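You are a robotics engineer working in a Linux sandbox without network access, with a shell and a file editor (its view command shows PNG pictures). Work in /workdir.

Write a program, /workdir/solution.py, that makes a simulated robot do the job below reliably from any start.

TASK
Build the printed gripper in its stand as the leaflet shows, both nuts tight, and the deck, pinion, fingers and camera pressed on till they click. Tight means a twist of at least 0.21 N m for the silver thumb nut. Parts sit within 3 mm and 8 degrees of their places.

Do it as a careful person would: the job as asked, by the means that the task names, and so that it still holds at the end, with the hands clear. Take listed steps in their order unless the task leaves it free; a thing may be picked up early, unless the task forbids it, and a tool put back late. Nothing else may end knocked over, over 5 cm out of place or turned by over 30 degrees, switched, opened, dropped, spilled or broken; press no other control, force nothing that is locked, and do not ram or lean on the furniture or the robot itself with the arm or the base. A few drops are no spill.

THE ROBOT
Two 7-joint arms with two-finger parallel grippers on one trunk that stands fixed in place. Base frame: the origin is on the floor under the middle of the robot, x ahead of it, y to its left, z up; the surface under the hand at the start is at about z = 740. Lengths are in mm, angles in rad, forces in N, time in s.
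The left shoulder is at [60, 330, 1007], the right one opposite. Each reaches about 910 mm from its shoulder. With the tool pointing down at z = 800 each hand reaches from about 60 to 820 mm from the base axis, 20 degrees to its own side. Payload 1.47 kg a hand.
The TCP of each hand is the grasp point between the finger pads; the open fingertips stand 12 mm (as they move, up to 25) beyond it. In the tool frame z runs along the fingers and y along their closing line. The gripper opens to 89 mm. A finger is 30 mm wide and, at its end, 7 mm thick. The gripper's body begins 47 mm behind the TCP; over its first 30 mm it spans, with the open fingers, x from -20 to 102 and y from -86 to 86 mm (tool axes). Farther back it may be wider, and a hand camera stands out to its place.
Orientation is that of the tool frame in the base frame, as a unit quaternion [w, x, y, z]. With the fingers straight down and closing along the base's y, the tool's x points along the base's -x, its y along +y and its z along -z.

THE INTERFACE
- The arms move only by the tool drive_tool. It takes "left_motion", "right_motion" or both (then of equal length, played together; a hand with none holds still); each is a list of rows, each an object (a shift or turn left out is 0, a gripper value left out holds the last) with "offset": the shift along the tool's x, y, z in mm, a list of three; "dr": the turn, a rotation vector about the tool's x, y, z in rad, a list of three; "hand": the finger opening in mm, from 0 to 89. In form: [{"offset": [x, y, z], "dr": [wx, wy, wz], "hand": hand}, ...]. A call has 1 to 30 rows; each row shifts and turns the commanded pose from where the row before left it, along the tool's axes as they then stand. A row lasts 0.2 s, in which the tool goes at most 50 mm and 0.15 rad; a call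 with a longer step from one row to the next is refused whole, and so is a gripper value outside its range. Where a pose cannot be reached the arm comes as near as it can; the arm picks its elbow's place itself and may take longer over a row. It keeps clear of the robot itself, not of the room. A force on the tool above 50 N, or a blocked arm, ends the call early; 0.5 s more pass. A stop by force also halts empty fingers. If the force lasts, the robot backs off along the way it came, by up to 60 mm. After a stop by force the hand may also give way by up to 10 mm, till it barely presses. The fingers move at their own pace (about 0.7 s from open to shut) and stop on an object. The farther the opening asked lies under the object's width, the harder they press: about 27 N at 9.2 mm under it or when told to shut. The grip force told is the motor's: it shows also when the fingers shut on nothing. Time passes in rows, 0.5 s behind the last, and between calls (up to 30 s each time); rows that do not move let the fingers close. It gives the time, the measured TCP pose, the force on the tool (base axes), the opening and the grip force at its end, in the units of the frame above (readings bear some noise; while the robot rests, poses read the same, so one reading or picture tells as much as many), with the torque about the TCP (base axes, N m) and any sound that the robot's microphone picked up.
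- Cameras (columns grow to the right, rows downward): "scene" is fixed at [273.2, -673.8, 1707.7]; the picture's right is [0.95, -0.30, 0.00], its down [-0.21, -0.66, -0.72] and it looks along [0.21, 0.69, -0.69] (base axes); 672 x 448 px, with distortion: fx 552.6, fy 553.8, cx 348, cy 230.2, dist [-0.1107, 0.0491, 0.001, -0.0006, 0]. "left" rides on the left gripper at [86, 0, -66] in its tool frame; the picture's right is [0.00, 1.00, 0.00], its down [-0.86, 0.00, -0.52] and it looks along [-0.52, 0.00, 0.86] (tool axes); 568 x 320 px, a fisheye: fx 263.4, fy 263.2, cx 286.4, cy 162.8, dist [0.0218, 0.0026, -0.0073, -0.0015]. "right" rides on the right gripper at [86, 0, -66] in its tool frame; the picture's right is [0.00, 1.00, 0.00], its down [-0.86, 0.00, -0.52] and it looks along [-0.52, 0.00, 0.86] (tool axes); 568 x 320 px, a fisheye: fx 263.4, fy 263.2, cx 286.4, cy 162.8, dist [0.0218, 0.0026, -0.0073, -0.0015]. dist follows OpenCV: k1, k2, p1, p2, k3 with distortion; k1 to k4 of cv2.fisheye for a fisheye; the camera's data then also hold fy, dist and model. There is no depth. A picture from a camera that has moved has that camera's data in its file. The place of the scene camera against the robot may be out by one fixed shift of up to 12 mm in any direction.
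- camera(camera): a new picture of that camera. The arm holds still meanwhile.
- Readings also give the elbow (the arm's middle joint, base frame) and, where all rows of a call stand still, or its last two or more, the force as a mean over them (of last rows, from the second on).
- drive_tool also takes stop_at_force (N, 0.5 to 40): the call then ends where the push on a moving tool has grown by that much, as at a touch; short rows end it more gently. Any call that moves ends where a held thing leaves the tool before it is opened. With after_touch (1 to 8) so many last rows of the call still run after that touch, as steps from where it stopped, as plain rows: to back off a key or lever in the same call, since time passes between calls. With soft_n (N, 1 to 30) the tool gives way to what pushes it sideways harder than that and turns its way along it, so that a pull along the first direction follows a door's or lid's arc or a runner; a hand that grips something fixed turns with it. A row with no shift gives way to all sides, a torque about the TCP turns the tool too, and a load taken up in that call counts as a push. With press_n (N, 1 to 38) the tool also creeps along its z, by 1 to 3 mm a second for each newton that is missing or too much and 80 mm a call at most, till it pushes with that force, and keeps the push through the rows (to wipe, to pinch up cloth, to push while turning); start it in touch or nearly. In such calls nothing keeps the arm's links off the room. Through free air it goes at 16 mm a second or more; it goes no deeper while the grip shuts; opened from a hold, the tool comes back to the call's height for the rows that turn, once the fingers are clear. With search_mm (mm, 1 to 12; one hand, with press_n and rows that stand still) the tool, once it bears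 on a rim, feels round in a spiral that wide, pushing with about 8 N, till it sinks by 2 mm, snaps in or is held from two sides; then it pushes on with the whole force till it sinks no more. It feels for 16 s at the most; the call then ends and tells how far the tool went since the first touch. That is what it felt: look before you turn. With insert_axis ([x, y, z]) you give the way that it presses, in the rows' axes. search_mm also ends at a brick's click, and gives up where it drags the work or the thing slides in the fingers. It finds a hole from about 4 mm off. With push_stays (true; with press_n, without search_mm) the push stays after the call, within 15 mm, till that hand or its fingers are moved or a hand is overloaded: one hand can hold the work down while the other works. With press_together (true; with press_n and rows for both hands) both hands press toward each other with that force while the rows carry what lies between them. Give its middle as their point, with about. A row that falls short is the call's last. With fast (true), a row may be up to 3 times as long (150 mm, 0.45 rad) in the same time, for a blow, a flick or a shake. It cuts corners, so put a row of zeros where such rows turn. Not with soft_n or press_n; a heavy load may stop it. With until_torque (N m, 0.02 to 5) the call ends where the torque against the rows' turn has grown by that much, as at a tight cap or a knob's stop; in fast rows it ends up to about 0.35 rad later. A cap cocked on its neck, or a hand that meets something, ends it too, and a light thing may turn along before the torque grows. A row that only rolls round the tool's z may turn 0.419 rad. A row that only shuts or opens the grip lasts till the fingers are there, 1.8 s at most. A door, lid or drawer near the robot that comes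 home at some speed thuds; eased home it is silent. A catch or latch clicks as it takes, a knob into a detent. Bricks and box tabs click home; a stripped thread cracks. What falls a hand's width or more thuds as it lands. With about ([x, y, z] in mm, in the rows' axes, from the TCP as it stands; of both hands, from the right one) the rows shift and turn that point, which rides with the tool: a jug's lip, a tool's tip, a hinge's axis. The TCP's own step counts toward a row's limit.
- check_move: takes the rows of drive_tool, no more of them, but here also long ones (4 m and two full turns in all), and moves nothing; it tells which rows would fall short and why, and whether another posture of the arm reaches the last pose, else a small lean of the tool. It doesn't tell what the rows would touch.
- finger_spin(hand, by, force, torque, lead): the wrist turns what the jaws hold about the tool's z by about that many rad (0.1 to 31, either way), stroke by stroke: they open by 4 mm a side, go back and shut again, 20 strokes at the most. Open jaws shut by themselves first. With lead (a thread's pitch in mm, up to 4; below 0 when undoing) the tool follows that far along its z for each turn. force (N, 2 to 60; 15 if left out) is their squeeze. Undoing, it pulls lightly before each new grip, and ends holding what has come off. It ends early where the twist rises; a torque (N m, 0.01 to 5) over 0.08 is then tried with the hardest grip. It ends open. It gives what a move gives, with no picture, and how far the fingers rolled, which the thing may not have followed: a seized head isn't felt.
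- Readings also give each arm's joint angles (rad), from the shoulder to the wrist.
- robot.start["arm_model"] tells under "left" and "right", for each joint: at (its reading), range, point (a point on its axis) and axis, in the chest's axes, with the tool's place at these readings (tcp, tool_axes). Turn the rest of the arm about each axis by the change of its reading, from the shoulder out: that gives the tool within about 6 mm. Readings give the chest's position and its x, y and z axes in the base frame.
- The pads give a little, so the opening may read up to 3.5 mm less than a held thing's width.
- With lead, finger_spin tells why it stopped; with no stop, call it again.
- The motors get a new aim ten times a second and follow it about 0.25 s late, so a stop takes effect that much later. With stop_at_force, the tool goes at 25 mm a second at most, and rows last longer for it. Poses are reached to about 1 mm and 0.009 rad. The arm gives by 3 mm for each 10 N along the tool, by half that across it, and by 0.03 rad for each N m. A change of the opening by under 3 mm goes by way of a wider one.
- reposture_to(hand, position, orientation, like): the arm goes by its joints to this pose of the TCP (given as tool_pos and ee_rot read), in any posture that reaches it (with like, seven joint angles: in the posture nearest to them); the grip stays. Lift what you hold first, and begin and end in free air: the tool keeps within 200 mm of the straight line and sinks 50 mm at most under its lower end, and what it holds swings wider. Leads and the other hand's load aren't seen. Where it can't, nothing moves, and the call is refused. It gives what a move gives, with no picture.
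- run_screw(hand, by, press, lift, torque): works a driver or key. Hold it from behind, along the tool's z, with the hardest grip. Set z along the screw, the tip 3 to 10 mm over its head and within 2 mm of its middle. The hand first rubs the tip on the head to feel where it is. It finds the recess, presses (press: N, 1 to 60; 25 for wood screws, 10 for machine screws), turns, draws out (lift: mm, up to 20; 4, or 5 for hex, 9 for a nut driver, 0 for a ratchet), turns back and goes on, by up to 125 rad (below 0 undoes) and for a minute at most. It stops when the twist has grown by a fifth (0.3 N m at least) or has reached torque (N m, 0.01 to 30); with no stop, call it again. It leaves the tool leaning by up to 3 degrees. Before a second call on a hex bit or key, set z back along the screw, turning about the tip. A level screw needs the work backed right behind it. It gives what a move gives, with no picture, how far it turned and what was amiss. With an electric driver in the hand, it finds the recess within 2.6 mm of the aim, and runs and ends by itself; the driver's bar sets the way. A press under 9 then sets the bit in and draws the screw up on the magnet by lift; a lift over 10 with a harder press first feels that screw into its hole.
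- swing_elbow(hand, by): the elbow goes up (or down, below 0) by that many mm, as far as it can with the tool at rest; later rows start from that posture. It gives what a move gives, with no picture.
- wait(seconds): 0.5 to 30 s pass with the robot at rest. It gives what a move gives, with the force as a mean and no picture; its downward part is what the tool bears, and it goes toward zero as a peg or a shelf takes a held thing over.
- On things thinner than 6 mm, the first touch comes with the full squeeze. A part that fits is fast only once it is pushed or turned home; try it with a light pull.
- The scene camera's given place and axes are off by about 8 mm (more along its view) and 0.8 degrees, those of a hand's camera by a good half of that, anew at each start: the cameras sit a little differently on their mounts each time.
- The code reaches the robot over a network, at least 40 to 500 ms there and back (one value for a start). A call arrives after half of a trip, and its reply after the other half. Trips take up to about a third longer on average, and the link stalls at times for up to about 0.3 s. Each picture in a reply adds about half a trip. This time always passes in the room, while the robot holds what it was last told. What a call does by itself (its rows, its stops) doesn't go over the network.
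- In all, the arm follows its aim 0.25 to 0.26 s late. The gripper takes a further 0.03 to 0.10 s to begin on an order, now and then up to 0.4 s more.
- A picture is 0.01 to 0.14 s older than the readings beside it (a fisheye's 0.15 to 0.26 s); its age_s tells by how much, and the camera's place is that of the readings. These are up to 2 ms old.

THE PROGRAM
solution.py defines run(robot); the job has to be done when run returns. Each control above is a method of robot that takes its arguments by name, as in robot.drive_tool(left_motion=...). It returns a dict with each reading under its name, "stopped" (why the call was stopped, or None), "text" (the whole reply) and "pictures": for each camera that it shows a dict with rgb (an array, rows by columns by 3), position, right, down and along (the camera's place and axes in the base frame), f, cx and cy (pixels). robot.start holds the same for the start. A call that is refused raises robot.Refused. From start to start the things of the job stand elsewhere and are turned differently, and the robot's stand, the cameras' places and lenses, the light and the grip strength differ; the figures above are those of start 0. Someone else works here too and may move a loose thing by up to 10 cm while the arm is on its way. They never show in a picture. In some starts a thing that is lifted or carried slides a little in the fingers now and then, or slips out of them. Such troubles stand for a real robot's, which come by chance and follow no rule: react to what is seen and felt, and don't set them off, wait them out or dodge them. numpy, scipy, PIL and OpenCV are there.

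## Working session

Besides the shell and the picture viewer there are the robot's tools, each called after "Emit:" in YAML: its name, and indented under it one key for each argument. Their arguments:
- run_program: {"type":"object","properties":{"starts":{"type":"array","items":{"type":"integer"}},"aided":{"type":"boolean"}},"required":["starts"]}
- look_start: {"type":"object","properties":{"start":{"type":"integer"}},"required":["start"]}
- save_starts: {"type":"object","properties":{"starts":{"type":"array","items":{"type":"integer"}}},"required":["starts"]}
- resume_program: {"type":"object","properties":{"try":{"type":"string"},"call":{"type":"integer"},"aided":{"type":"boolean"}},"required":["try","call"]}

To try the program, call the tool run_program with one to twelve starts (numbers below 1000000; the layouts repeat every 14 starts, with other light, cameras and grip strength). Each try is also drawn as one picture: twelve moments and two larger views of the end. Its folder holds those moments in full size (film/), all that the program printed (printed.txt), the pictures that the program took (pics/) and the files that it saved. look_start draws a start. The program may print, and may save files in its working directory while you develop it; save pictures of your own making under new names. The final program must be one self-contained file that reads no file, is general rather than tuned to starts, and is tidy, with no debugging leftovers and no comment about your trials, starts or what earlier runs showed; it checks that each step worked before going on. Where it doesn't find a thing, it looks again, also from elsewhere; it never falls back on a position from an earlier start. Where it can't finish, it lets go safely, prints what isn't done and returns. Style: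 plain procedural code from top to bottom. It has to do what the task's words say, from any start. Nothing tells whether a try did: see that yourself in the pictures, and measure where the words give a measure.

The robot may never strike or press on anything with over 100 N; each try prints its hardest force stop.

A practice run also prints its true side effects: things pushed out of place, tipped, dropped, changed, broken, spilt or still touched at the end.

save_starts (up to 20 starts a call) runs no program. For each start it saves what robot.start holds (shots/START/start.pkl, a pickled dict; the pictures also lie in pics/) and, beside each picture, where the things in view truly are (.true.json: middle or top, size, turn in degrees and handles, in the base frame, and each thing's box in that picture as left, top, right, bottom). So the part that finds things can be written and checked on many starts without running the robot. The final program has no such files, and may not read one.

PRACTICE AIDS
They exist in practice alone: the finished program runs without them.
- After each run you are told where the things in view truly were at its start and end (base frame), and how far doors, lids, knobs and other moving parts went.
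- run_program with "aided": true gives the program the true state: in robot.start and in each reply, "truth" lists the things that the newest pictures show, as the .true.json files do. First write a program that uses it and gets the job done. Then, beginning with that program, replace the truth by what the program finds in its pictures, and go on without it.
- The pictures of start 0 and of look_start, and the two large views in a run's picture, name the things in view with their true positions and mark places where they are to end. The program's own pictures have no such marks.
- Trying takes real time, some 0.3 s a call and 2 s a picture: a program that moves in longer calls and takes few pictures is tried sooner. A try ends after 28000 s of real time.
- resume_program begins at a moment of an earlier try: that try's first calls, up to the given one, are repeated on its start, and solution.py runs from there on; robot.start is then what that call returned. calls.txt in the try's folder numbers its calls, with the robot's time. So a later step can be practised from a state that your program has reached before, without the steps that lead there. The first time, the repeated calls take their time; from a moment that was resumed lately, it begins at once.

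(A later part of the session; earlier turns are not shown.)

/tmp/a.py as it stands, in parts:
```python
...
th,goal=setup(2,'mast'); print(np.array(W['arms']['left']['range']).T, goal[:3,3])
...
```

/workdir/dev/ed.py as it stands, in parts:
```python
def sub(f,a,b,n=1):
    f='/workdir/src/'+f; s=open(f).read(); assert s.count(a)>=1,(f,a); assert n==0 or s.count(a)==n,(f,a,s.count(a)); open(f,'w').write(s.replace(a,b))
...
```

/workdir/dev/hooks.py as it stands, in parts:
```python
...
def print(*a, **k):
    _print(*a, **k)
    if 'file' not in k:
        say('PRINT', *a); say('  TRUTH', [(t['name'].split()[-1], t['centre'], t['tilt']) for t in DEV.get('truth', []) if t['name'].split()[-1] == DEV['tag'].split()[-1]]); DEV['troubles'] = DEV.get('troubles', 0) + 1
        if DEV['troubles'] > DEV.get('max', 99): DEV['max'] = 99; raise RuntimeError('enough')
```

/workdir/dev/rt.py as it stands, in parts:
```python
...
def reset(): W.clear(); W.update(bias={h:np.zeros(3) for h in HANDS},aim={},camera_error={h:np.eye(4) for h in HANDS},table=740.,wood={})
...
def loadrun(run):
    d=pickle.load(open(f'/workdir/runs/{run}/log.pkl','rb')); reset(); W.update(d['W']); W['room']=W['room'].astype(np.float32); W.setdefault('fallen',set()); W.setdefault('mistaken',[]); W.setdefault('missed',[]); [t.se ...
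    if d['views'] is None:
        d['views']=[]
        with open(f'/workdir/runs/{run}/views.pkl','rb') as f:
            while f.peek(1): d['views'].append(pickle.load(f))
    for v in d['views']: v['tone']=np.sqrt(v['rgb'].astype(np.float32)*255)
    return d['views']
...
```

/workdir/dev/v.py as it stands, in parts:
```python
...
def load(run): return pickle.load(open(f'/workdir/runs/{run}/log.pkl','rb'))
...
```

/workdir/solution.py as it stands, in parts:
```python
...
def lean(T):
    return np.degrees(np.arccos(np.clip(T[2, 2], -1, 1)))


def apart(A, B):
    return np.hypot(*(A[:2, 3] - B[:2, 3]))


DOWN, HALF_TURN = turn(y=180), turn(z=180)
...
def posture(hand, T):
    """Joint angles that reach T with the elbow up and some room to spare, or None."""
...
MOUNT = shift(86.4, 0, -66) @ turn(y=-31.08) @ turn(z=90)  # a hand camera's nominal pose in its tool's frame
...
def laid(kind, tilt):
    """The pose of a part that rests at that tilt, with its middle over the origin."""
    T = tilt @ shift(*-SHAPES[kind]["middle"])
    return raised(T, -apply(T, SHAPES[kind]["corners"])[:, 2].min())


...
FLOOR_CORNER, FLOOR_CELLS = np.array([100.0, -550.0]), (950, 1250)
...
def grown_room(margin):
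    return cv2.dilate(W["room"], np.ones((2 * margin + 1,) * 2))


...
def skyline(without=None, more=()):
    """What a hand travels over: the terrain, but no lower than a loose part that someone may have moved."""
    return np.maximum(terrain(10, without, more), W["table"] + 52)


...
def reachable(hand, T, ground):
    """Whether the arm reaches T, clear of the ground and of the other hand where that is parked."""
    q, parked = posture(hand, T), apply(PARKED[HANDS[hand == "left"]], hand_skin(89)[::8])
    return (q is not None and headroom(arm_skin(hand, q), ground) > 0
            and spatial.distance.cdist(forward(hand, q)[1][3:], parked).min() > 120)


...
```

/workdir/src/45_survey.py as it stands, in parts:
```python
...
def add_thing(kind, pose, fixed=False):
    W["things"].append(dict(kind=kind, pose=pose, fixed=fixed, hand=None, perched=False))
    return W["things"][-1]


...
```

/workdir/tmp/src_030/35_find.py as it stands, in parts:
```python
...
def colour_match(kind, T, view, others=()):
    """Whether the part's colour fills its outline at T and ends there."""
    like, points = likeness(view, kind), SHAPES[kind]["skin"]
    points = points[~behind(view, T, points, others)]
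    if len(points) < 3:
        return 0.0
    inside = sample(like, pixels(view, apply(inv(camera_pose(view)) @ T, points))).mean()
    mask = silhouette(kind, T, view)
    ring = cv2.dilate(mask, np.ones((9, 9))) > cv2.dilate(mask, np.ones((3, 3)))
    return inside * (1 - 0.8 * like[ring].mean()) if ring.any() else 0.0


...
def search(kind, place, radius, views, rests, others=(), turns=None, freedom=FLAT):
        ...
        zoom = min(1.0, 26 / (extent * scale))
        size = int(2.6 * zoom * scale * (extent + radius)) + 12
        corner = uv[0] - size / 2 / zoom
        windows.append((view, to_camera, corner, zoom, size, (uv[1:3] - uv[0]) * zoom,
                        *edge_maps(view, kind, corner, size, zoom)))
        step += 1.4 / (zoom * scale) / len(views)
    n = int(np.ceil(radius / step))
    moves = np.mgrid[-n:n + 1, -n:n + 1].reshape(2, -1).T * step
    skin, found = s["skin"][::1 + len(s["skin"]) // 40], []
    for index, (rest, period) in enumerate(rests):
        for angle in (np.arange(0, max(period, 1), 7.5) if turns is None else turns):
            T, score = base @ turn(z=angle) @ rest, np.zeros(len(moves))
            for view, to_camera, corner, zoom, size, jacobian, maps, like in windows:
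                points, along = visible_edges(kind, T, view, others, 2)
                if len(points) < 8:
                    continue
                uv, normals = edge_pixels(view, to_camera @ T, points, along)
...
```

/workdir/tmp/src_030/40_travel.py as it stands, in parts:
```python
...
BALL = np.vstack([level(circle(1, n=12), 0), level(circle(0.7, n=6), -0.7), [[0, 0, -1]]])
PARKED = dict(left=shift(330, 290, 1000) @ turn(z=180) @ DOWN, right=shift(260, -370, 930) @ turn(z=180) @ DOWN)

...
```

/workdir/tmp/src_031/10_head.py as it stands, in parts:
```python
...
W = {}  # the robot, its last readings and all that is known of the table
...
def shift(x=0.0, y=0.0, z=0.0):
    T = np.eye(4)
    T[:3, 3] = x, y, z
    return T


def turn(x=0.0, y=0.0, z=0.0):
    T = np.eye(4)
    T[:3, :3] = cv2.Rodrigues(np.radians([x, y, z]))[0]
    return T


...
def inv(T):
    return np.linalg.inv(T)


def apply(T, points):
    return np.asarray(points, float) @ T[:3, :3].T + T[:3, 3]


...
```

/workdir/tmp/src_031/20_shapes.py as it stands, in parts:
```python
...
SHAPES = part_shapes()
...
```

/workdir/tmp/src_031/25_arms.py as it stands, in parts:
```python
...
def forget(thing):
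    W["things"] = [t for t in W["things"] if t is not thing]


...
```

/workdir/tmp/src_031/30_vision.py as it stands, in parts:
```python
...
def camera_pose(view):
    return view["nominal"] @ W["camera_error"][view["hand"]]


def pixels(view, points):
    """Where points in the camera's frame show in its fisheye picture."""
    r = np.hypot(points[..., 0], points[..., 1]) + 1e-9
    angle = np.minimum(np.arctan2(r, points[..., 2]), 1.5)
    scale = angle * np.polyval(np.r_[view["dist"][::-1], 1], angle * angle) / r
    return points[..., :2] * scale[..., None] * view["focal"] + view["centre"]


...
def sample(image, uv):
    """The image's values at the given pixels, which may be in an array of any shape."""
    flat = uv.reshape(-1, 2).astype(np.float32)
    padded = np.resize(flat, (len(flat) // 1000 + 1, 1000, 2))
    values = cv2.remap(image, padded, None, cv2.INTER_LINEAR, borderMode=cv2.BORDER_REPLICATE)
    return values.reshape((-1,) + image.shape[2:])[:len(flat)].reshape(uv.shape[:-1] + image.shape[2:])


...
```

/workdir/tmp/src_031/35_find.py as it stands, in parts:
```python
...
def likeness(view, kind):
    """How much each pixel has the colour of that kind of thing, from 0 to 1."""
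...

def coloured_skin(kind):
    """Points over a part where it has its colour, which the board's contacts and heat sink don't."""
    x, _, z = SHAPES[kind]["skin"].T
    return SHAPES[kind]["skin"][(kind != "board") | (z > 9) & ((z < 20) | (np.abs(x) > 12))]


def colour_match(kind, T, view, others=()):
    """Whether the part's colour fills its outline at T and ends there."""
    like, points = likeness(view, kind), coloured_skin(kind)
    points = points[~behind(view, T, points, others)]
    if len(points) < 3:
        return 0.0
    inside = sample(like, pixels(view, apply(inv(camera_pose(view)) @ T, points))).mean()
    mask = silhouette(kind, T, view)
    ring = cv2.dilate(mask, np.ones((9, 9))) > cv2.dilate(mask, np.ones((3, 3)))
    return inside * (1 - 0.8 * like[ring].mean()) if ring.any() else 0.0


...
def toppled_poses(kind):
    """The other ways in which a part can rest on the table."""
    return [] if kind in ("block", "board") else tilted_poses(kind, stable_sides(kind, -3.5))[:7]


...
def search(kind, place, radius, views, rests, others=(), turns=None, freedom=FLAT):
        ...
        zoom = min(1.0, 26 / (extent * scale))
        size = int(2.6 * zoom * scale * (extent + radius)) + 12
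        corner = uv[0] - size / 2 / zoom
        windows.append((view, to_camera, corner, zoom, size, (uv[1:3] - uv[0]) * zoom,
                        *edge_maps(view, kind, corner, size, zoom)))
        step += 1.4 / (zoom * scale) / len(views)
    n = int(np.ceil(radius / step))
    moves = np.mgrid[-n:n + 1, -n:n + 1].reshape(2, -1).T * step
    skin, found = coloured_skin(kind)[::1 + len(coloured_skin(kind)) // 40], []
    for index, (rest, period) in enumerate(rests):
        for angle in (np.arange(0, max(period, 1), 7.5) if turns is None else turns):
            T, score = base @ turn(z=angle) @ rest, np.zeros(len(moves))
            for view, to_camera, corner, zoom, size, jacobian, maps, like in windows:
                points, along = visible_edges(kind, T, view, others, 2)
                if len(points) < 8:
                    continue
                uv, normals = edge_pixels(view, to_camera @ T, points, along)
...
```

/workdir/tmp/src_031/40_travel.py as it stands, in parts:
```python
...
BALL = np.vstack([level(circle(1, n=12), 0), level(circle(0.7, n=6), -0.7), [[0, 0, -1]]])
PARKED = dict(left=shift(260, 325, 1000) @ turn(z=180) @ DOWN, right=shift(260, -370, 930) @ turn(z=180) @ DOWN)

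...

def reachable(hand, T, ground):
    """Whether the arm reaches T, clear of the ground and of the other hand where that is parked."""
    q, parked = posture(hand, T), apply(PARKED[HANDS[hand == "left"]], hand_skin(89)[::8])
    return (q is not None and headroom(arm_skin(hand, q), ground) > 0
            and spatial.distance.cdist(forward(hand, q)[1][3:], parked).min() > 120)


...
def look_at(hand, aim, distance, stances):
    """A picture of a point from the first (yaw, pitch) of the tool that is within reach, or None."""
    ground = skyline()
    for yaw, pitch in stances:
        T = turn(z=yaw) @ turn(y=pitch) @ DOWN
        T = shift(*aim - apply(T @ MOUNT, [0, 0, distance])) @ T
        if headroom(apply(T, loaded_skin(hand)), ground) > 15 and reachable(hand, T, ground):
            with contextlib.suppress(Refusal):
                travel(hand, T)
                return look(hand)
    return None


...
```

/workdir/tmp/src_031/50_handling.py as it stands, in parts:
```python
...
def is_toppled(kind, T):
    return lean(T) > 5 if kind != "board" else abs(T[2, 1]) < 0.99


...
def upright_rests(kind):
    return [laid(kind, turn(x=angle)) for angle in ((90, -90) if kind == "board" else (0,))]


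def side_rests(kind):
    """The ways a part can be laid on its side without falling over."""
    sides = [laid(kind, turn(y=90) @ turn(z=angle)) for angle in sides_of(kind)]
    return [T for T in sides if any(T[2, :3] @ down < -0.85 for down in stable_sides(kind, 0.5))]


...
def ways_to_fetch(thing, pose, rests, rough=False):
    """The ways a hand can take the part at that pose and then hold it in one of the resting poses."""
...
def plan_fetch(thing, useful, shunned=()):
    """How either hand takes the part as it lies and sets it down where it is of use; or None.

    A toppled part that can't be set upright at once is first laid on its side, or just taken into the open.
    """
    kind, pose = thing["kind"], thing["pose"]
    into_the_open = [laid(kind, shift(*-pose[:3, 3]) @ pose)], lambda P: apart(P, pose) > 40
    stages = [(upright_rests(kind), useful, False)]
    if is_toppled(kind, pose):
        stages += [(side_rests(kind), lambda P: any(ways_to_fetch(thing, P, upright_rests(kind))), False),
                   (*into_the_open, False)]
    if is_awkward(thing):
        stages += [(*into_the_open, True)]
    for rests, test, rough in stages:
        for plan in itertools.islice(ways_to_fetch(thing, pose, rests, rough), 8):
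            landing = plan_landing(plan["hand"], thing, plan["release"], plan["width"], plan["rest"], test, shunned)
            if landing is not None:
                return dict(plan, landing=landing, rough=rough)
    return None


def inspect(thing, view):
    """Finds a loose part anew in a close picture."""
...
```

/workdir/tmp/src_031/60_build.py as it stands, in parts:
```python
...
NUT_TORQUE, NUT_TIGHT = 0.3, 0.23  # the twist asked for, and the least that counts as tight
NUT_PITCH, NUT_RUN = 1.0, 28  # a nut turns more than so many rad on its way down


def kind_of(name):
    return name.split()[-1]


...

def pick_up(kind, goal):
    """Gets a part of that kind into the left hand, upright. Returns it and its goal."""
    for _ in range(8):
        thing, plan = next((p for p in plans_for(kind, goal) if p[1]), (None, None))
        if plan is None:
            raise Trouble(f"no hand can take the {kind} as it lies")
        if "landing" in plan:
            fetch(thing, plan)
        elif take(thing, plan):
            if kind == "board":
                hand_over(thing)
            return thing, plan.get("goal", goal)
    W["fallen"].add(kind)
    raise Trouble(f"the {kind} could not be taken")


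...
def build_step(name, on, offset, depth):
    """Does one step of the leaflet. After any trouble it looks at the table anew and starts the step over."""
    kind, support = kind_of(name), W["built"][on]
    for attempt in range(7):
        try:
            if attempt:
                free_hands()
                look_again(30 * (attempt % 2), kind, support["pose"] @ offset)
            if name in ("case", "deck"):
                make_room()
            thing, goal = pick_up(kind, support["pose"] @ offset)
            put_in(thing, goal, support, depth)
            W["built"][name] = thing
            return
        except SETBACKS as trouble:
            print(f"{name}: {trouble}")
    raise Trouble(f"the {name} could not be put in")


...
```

View /workdir/tmp/o.png

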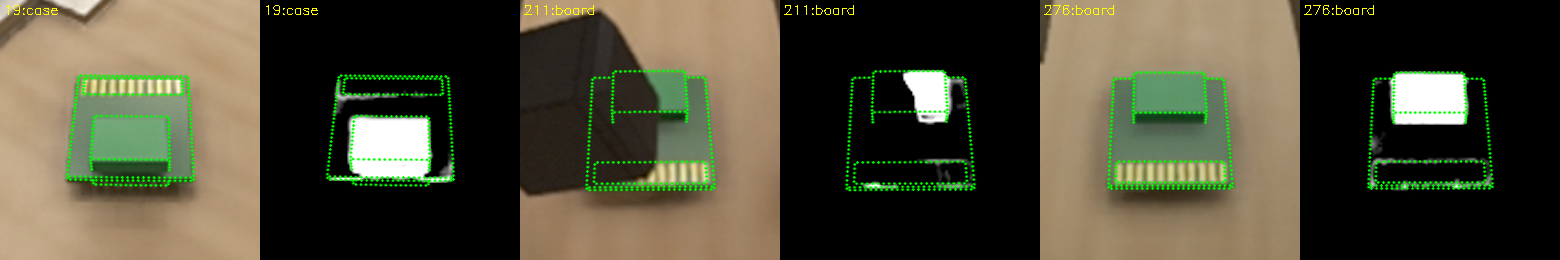

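```bash
cd /workdir/dev; python3 - <<'E'
from ed import *
sub('40_travel.py','left=shift(260, 325, 1000)','left=shift(330, 290, 1000)')
sub('40_travel.py','parked).min() > 120)','parked).min() > 100)')
s=open('/workdir/src/35_find.py').read(); a=s.index('def coloured_skin'); b=s.index('def colour_match'); open('/workdir/src/35_find.py','w').write(s[:a]+s[b:])
sub('35_find.py','''like, points = likeness(view, kind), coloured_skin(kind)''','''like, points = likeness(view, kind), SHAPES[kind]["skin"]''')
sub('35_find.py','''skin, found = coloured_skin(kind)[::1 + len(coloured_skin(kind)) // 40], []''','''skin, found = s["skin"][::1 + len(s["skin"]) // 40], []''')
sub('35_find.py','''    inside = sample(like, pixels(view, apply(inv(camera_pose(view)) @ T, points))).mean()
''','''    values = sample(like, pixels(view, apply(inv(camera_pose(view)) @ T, points)))
    inside = values.mean()
    if kind == "board":  # on its front only the plate is green, and not even that where it glares
        plate = (points[:, 2] > 9) & ((points[:, 2] < 20) | (np.abs(points[:, 0]) > 12))
        inside = max(inside, values @ plate / max(plate.sum(), 1), 0.3)
''')
E
cat > q16.py <<'E'
"""plans for toppled parts in the open"""
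from rt import *
import rt,sys,gzip,time
reset(); W.update(pickle.load(gzip.open(glob.glob(f'/workdir/runs/031_start52/state_*_ready.pkl.gz')[0]))); W['room']=W['room'].astype(np.float32); W['missed']=[]
W["read"]=pickle.load(open(f'/workdir/shots/0/start.pkl','rb')); W['things']=[t for t in W['things'] if t['fixed']]
for k in sys.argv[1:]:
    print(k,'side rests',[T[2,:3].round(1).tolist() for T in side_rests(k)][:4])
    for R,_ in toppled_poses(k)[:5]:
        th=add_thing(k,shift(470,40,W['table'])@turn(z=100)@R); t=time.time(); p=plan_fetch(th,lambda P:True); forget(th)
        print('  ',k,R[2,:3].round(2),'->',p and (p['landing'][0][2,:3].round(2),p['hand'],p['rough']),f'{time.time()-t:.0f}s',flush=True)
E
(timeout 50 python3 q16.py rack finger > ../tmp/a.txt 2>&1 & timeout 50 python3 q16.py tip nut pinion camera mast motor case; wait); cat ../tmp/a.txt
```

```text
tip side rests [[-0.0, 1.0, 0.0], [0.0, -1.0, 0.0], [-1.0, 0.0, 0.0], [1.0, 0.0, 0.0]]
   tip [-1.  0.  0.] -> (array([0., 0., 1.]), 'left', False) 1s
   tip [-0.  1.  0.] -> (array([0., 0., 1.]), 'left', False) 1s
   tip [-0.  0. -1.] -> (array([-0.,  1.,  0.]), 'left', False) 2s
nut side rests [[-1.0, 0.0, 0.0], [-0.9, 0.5, 0.0], [-0.5, 0.9, 0.0], [-0.0, 1.0, 0.0]]
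   nut [-0.  0. -1.] -> (array([0.5 , 0.87, 0.  ]), 'left', False) 4s
   nut [-0.9   0.    0.43] -> (array([0., 0., 1.]), 'left', False) 1s
   nut [-1.  0.  0.] -> (array([0., 0., 1.]), 'left', False) 1s
pinion side rests [[-1.0, 0.0, 0.0], [-0.9, 0.5, 0.0], [-0.5, 0.9, 0.0], [-0.0, 1.0, 0.0]]
   pinion [-0.  0. -1.] -> (array([-0.87,  0.5 ,  0.  ]), 'left', False) 4s
   pinion [-0.9   0.   -0.44] -> (array([-1.,  0.,  0.]), 'left', False) 3s
   pinion [-1.  0.  0.] -> (array([0., 0., 1.]), 'left', False) 0s
camera side rests [[-1.0, 0.0, 0.0], [-0.9, 0.5, 0.0], [-0.5, 0.9, 0.0], [-0.0, 1.0, 0.0]]
   camera [-0.  0. -1.] -> (array([0.5 , 0.87, 0.  ]), 'left', False) 5s
   camera [-1.  0.  0.] -> (array([0., 0., 1.]), 'left', False) 1s
mast side rests [[-0.0, 1.0, 0.0], [0.0, -1.0, 0.0], [-1.0, 0.0, 0.0], [1.0, 0.0, 0.0]]
   mast [-1.  0.  0.] -> (array([0., 0., 1.]), 'left', False) 1s
motor side rests [[-0.0, 1.0, 0.0], [0.0, -1.0, 0.0], [-1.0, 0.0, 0.0], [1.0, 0.0, 0.0]]
   motor [-1.  0.  0.] -> (array([0., 0., 1.]), 'left', False) 1s
   motor [-0.71  0.71  0.  ] -> (array([0., 0., 1.]), 'right', False) 2s
   motor [-0.57  0.57 -0.6 ] -> (array([-0.,  1.,  0.]), 'left', False) 6s
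   motor [-0.87  0.   -0.5 ] -> (array([-1.,  0.,  0.]), 'left', False) 2s
case side rests [[-0.0, 1.0, 0.0], [0.0, -1.0, 0.0], [-1.0, 0.0, 0.0], [1.0, 0.0, 0.0]]
   case [1. 0. 0.] -> (array([0., 0., 1.]), 'left', False) 1s
   case [-0. -1.  0.] -> (array([0., 0., 1.]), 'left', False) 1s
   case [-0.  1.  0.] -> (array([0., 0., 1.]), 'left', False) 1s
   case [-1.  0.  0.] -> (array([0., 0., 1.]), 'left', False) 1s
   case [-0.02 -0.26 -0.97] -> (array([ 0., -1.,  0.]), 'left', False) 3s
rack side rests [[-0.0, 1.0, 0.0], [0.0, -1.0, 0.0], [-1.0, 0.0, 0.0]]
   rack [-0. -1.  0.] -> (array([0., 0., 1.]), 'left', False) 1s
   rack [-1.  0.  0.] -> (array([0., 0., 1.]), 'left', False) 1s
   rack [-0.    0.98 -0.17] -> (array([0., 0., 1.]), 'left', False) 1s
   rack [ 0.54  0.   -0.84] -> (array([ 0.54,  0.  , -0.84]), 'right', True) 5s
   rack [ 0.52  0.21 -0.83] -> (array([ 0.52,  0.21, -0.83]), 'right', False) 2s
finger side rests [[-0.0, 1.0, 0.0], [0.0, -1.0, 0.0], [-1.0, 0.0, 0.0], [1.0, 0.0, 0.0]]
   finger [1. 0. 0.] -> (array([0., 0., 1.]), 'left', False) 1s
   finger [-0.  1.  0.] -> (array([0., 0., 1.]), 'left', False) 1s
   finger [-0.   -0.89 -0.45] -> (array([0., 0., 1.]), 'left', False) 1s
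   finger [-0.92  0.   -0.39] -> (array([-1.,  0.,  0.]), 'left', False) 2s
   finger [-0. -1.  0.] -> (array([0., 0., 1.]), 'left', False) 1s
```

```bash
cd /workdir/dev; python3 - <<'E'
from ed import *
sub('50_handling.py','''    A toppled part that can't be set upright at once is first laid on its side, or just taken into the open.
    """
    kind, pose = thing["kind"], thing["pose"]
    into_the_open = [laid(kind, shift(*-pose[:3, 3]) @ pose)], lambda P: apart(P, pose) > 40
    stages = [(upright_rests(kind), useful, False)]
    if is_toppled(kind, pose):
        stages += [(side_rests(kind), lambda P: any(ways_to_fetch(thing, P, upright_rests(kind))), False),
                   (*into_the_open, False)]
''','''    A toppled part that can't be set upright at once is first laid on its side, or just taken into the open.
    A rack that stands on its head is set down at a lean, from which it settles on its side.
    """
    kind, pose = thing["kind"], thing["pose"]
    tilt = shift(*-pose[:3, 3]) @ pose
    into_the_open = [laid(kind, tilt)], lambda P: apart(P, pose) > 40
    stages = [(upright_rests(kind), useful, False)]
    if is_toppled(kind, pose):
        stages += [(side_rests(kind), lambda P: any(ways_to_fetch(thing, P, upright_rests(kind))), False)]
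        if kind == "rack" and lean(pose) > 120:
            stages += [([laid(kind, tilt @ turn(x=angle)) for angle in (45, -45)], lambda P: True, False)]
        stages += [(*into_the_open, False)]
''')
sub('60_build.py','''NUT_PITCH, NUT_RUN = 1.0, 28  # a nut turns more than so many rad on its way down
''','''NUT_PITCH, NUT_RUN = 1.0, 28  # a nut turns more than so many rad on its way down
PATIENCE = 1000  # the seconds after which a step is given up
''')
sub('60_build.py','''def pick_up(kind, goal):
    """Gets a part of that kind into the left hand, upright. Returns it and its goal."""
    for _ in range(8):
''','''def pick_up(kind, goal, deadline):
    """Gets a part of that kind into the left hand, upright. Returns it and its goal."""
    for _ in range(8):
        if W["read"]["time_s"] > deadline + 150:
            break
''')
sub('60_build.py','''    kind, support = kind_of(name), W["built"][on]
    for attempt in range(7):
''','''    kind, support, deadline = kind_of(name), W["built"][on], W["read"]["time_s"] + PATIENCE
    for attempt in range(7):
        if W["read"]["time_s"] > deadline:
            break
''')
sub('60_build.py','''pick_up(kind, support["pose"] @ offset)''','''pick_up(kind, support["pose"] @ offset, deadline)''')
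E
cat > q17.py <<'E'
from rt import *
import rt,re
for run,i in (('031_start51',19),('031_start54',276),('030_start54',161),('030_start54',162),('030_start54',163),('030_start54',129)):
    V=loadrun(run); v=V[i]; del V; W['things']=[dict(t) for t in v['things']]; th=[t for t in W['things'] if t['kind']=='board'][0]
    T=inspect(th,v); print(run,i,round(th['score'],2),T[2,1].round(1),T[:3,3].round())
W["read"]=pickle.load(open(f'/workdir/shots/0/start.pkl','rb')); print(W['read']['time_s'])
W['things']=[]; W['room']=np.full(FLOOR_CELLS,805.,np.float32); grown_room.cache_clear(); g=skyline()
for s in ((605,140),(655,190),(605,240),(655,240)):
    o=[]
    for yaw in (270,225,180):
        for pitch in (15,30,45):
            T = turn(z=yaw) @ turn(y=pitch) @ DOWN; T = shift(*np.array([*s,750]) - apply(T @ MOUNT, [0, 0, 240])) @ T
            q=posture('right',T); o.append('-' if q is None else 'y' if reachable('right',T,g) else 'N')
    print(s,''.join(o))
E
(timeout 50 python3 q16.py rack > ../tmp/a.txt 2>&1 & python3 q17.py; wait); cat ../tmp/a.txt; cd ..; grep -c "time_s" dev/hooks.py; awk 'length>120' src/*.py; dev/build.sh; python3 - <<'E'
import ast,re
s=open('/workdir/solution.py').read(); t=ast.parse(s)
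names=[n.name for n in t.body if isinstance(n,(ast.FunctionDef,ast.ClassDef))]+[x.id for n in t.body if isinstance(n,ast.Assign) for g in n.targets for x in ast.walk(g) if isinstance(x,ast.Name)]
print('unused',[n for n in names if len(re.findall(r'\b'+n+r'\b',s))<2])
import symtable,builtins
top=symtable.symtable(s,'s','exec'); g={x.get_name() for x in top.get_symbols() if x.is_assigned() or x.is_imported()}
def walk(tb):
    for x in tb.get_symbols():
        if x.is_global() and x.get_name() not in g and not hasattr(builtins,x.get_name()): print('undefined',tb.get_name(),x.get_name())
    for c in tb.get_children(): walk(c)
walk(top)
for f in t.body:
    if isinstance(f,ast.FunctionDef):
        st={n.id for n in ast.walk(f) if isinstance(n,ast.Name) and isinstance(n.ctx,ast.Store)}; ld={n.id for n in ast.walk(f) if isinstance(n,ast.Name) and isinstance(n.ctx,ast.Load)}
        if st-ld-{'_'}: print('unused local',f.name,st-ld-{'_'})
E
free -m | head -2
```

```text
031_start51 19 0.54 1.0 [636. 244. 747.]
031_start54 276 0.48 1.0 [448. 112. 746.]
030_start54 161 0.75 -1.0 [428.  20. 746.]
030_start54 162 0.75 -1.0 [428.  21. 746.]
030_start54 163 0.76 -1.0 [428.  21. 746.]
030_start54 129 0.81 1.0 [ 520. -126.  746.]
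0.0
(605, 140) yyyyyyyyy
(655, 190) -yy-yy-yy
(605, 240) -yy-y--NN
(655, 240) --y-yy--N
rack side rests [[-0.0, 1.0, 0.0], [0.0, -1.0, 0.0], [-1.0, 0.0, 0.0]]
   rack [-0. -1.  0.] -> (array([0., 0., 1.]), 'left', False) 1s
   rack [-1.  0.  0.] -> (array([0., 0., 1.]), 'left', False) 1s
   rack [-0.    0.98 -0.17] -> (array([0., 0., 1.]), 'left', False) 1s
   rack [ 0.54  0.   -0.84] -> (array([ 0.54, -0.6 , -0.6 ]), 'left', False) 2s
   rack [ 0.52  0.21 -0.83] -> (array([ 0.52, -0.43, -0.74]), 'left', False) 2s
1
2111 solution.py
unused ['run']
               total        used        free      shared  buff/cache   available
Mem:            3984         498        2989          13         735        3486
```

```bash
cd /workdir/dev; python3 - <<'E'
from ed import *
sub('40_travel.py','''def reachable(hand, T, ground):
    """Whether the arm reaches T, clear of the ground and of the other hand where that is parked."""''','''def reachable(hand, T, ground, berth=100):
    """Whether the arm reaches T, clear of the ground and with its joints that far from the parked other hand."""''')
sub('40_travel.py','parked).min() > 100)','parked).min() > berth)')
sub('40_travel.py','> 15 and reachable(hand, T, ground):','> 15 and reachable(hand, T, ground, 0):')
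E
cd ..; grep -n "time_s" dev/hooks.py | cut -c1-260; grep -h "LOST wait" runs/0*/dev.txt | head -2 | cut -c1-200; grep -h -B1 "LOST reposture" runs/030*/dev.txt | grep -A1 "picture" | head -4 | cut -c1-200; awk 'length>120' src/*.py; dev/build.sh; cp solution.py tmp/final_032.py; grep -n "#" solution.py | grep -i -E "trial|start [0-9]|run [0-9]|debug|todo"
```

```text
13:        DEV['calls'] += 'refused' not in str(e); say('LOST', name, e, W['read'].get('heard'), W['read']['left_tool_pos'], W['read']['right_tool_pos'], W['read']['time_s']); raise
2111 solution.py
```

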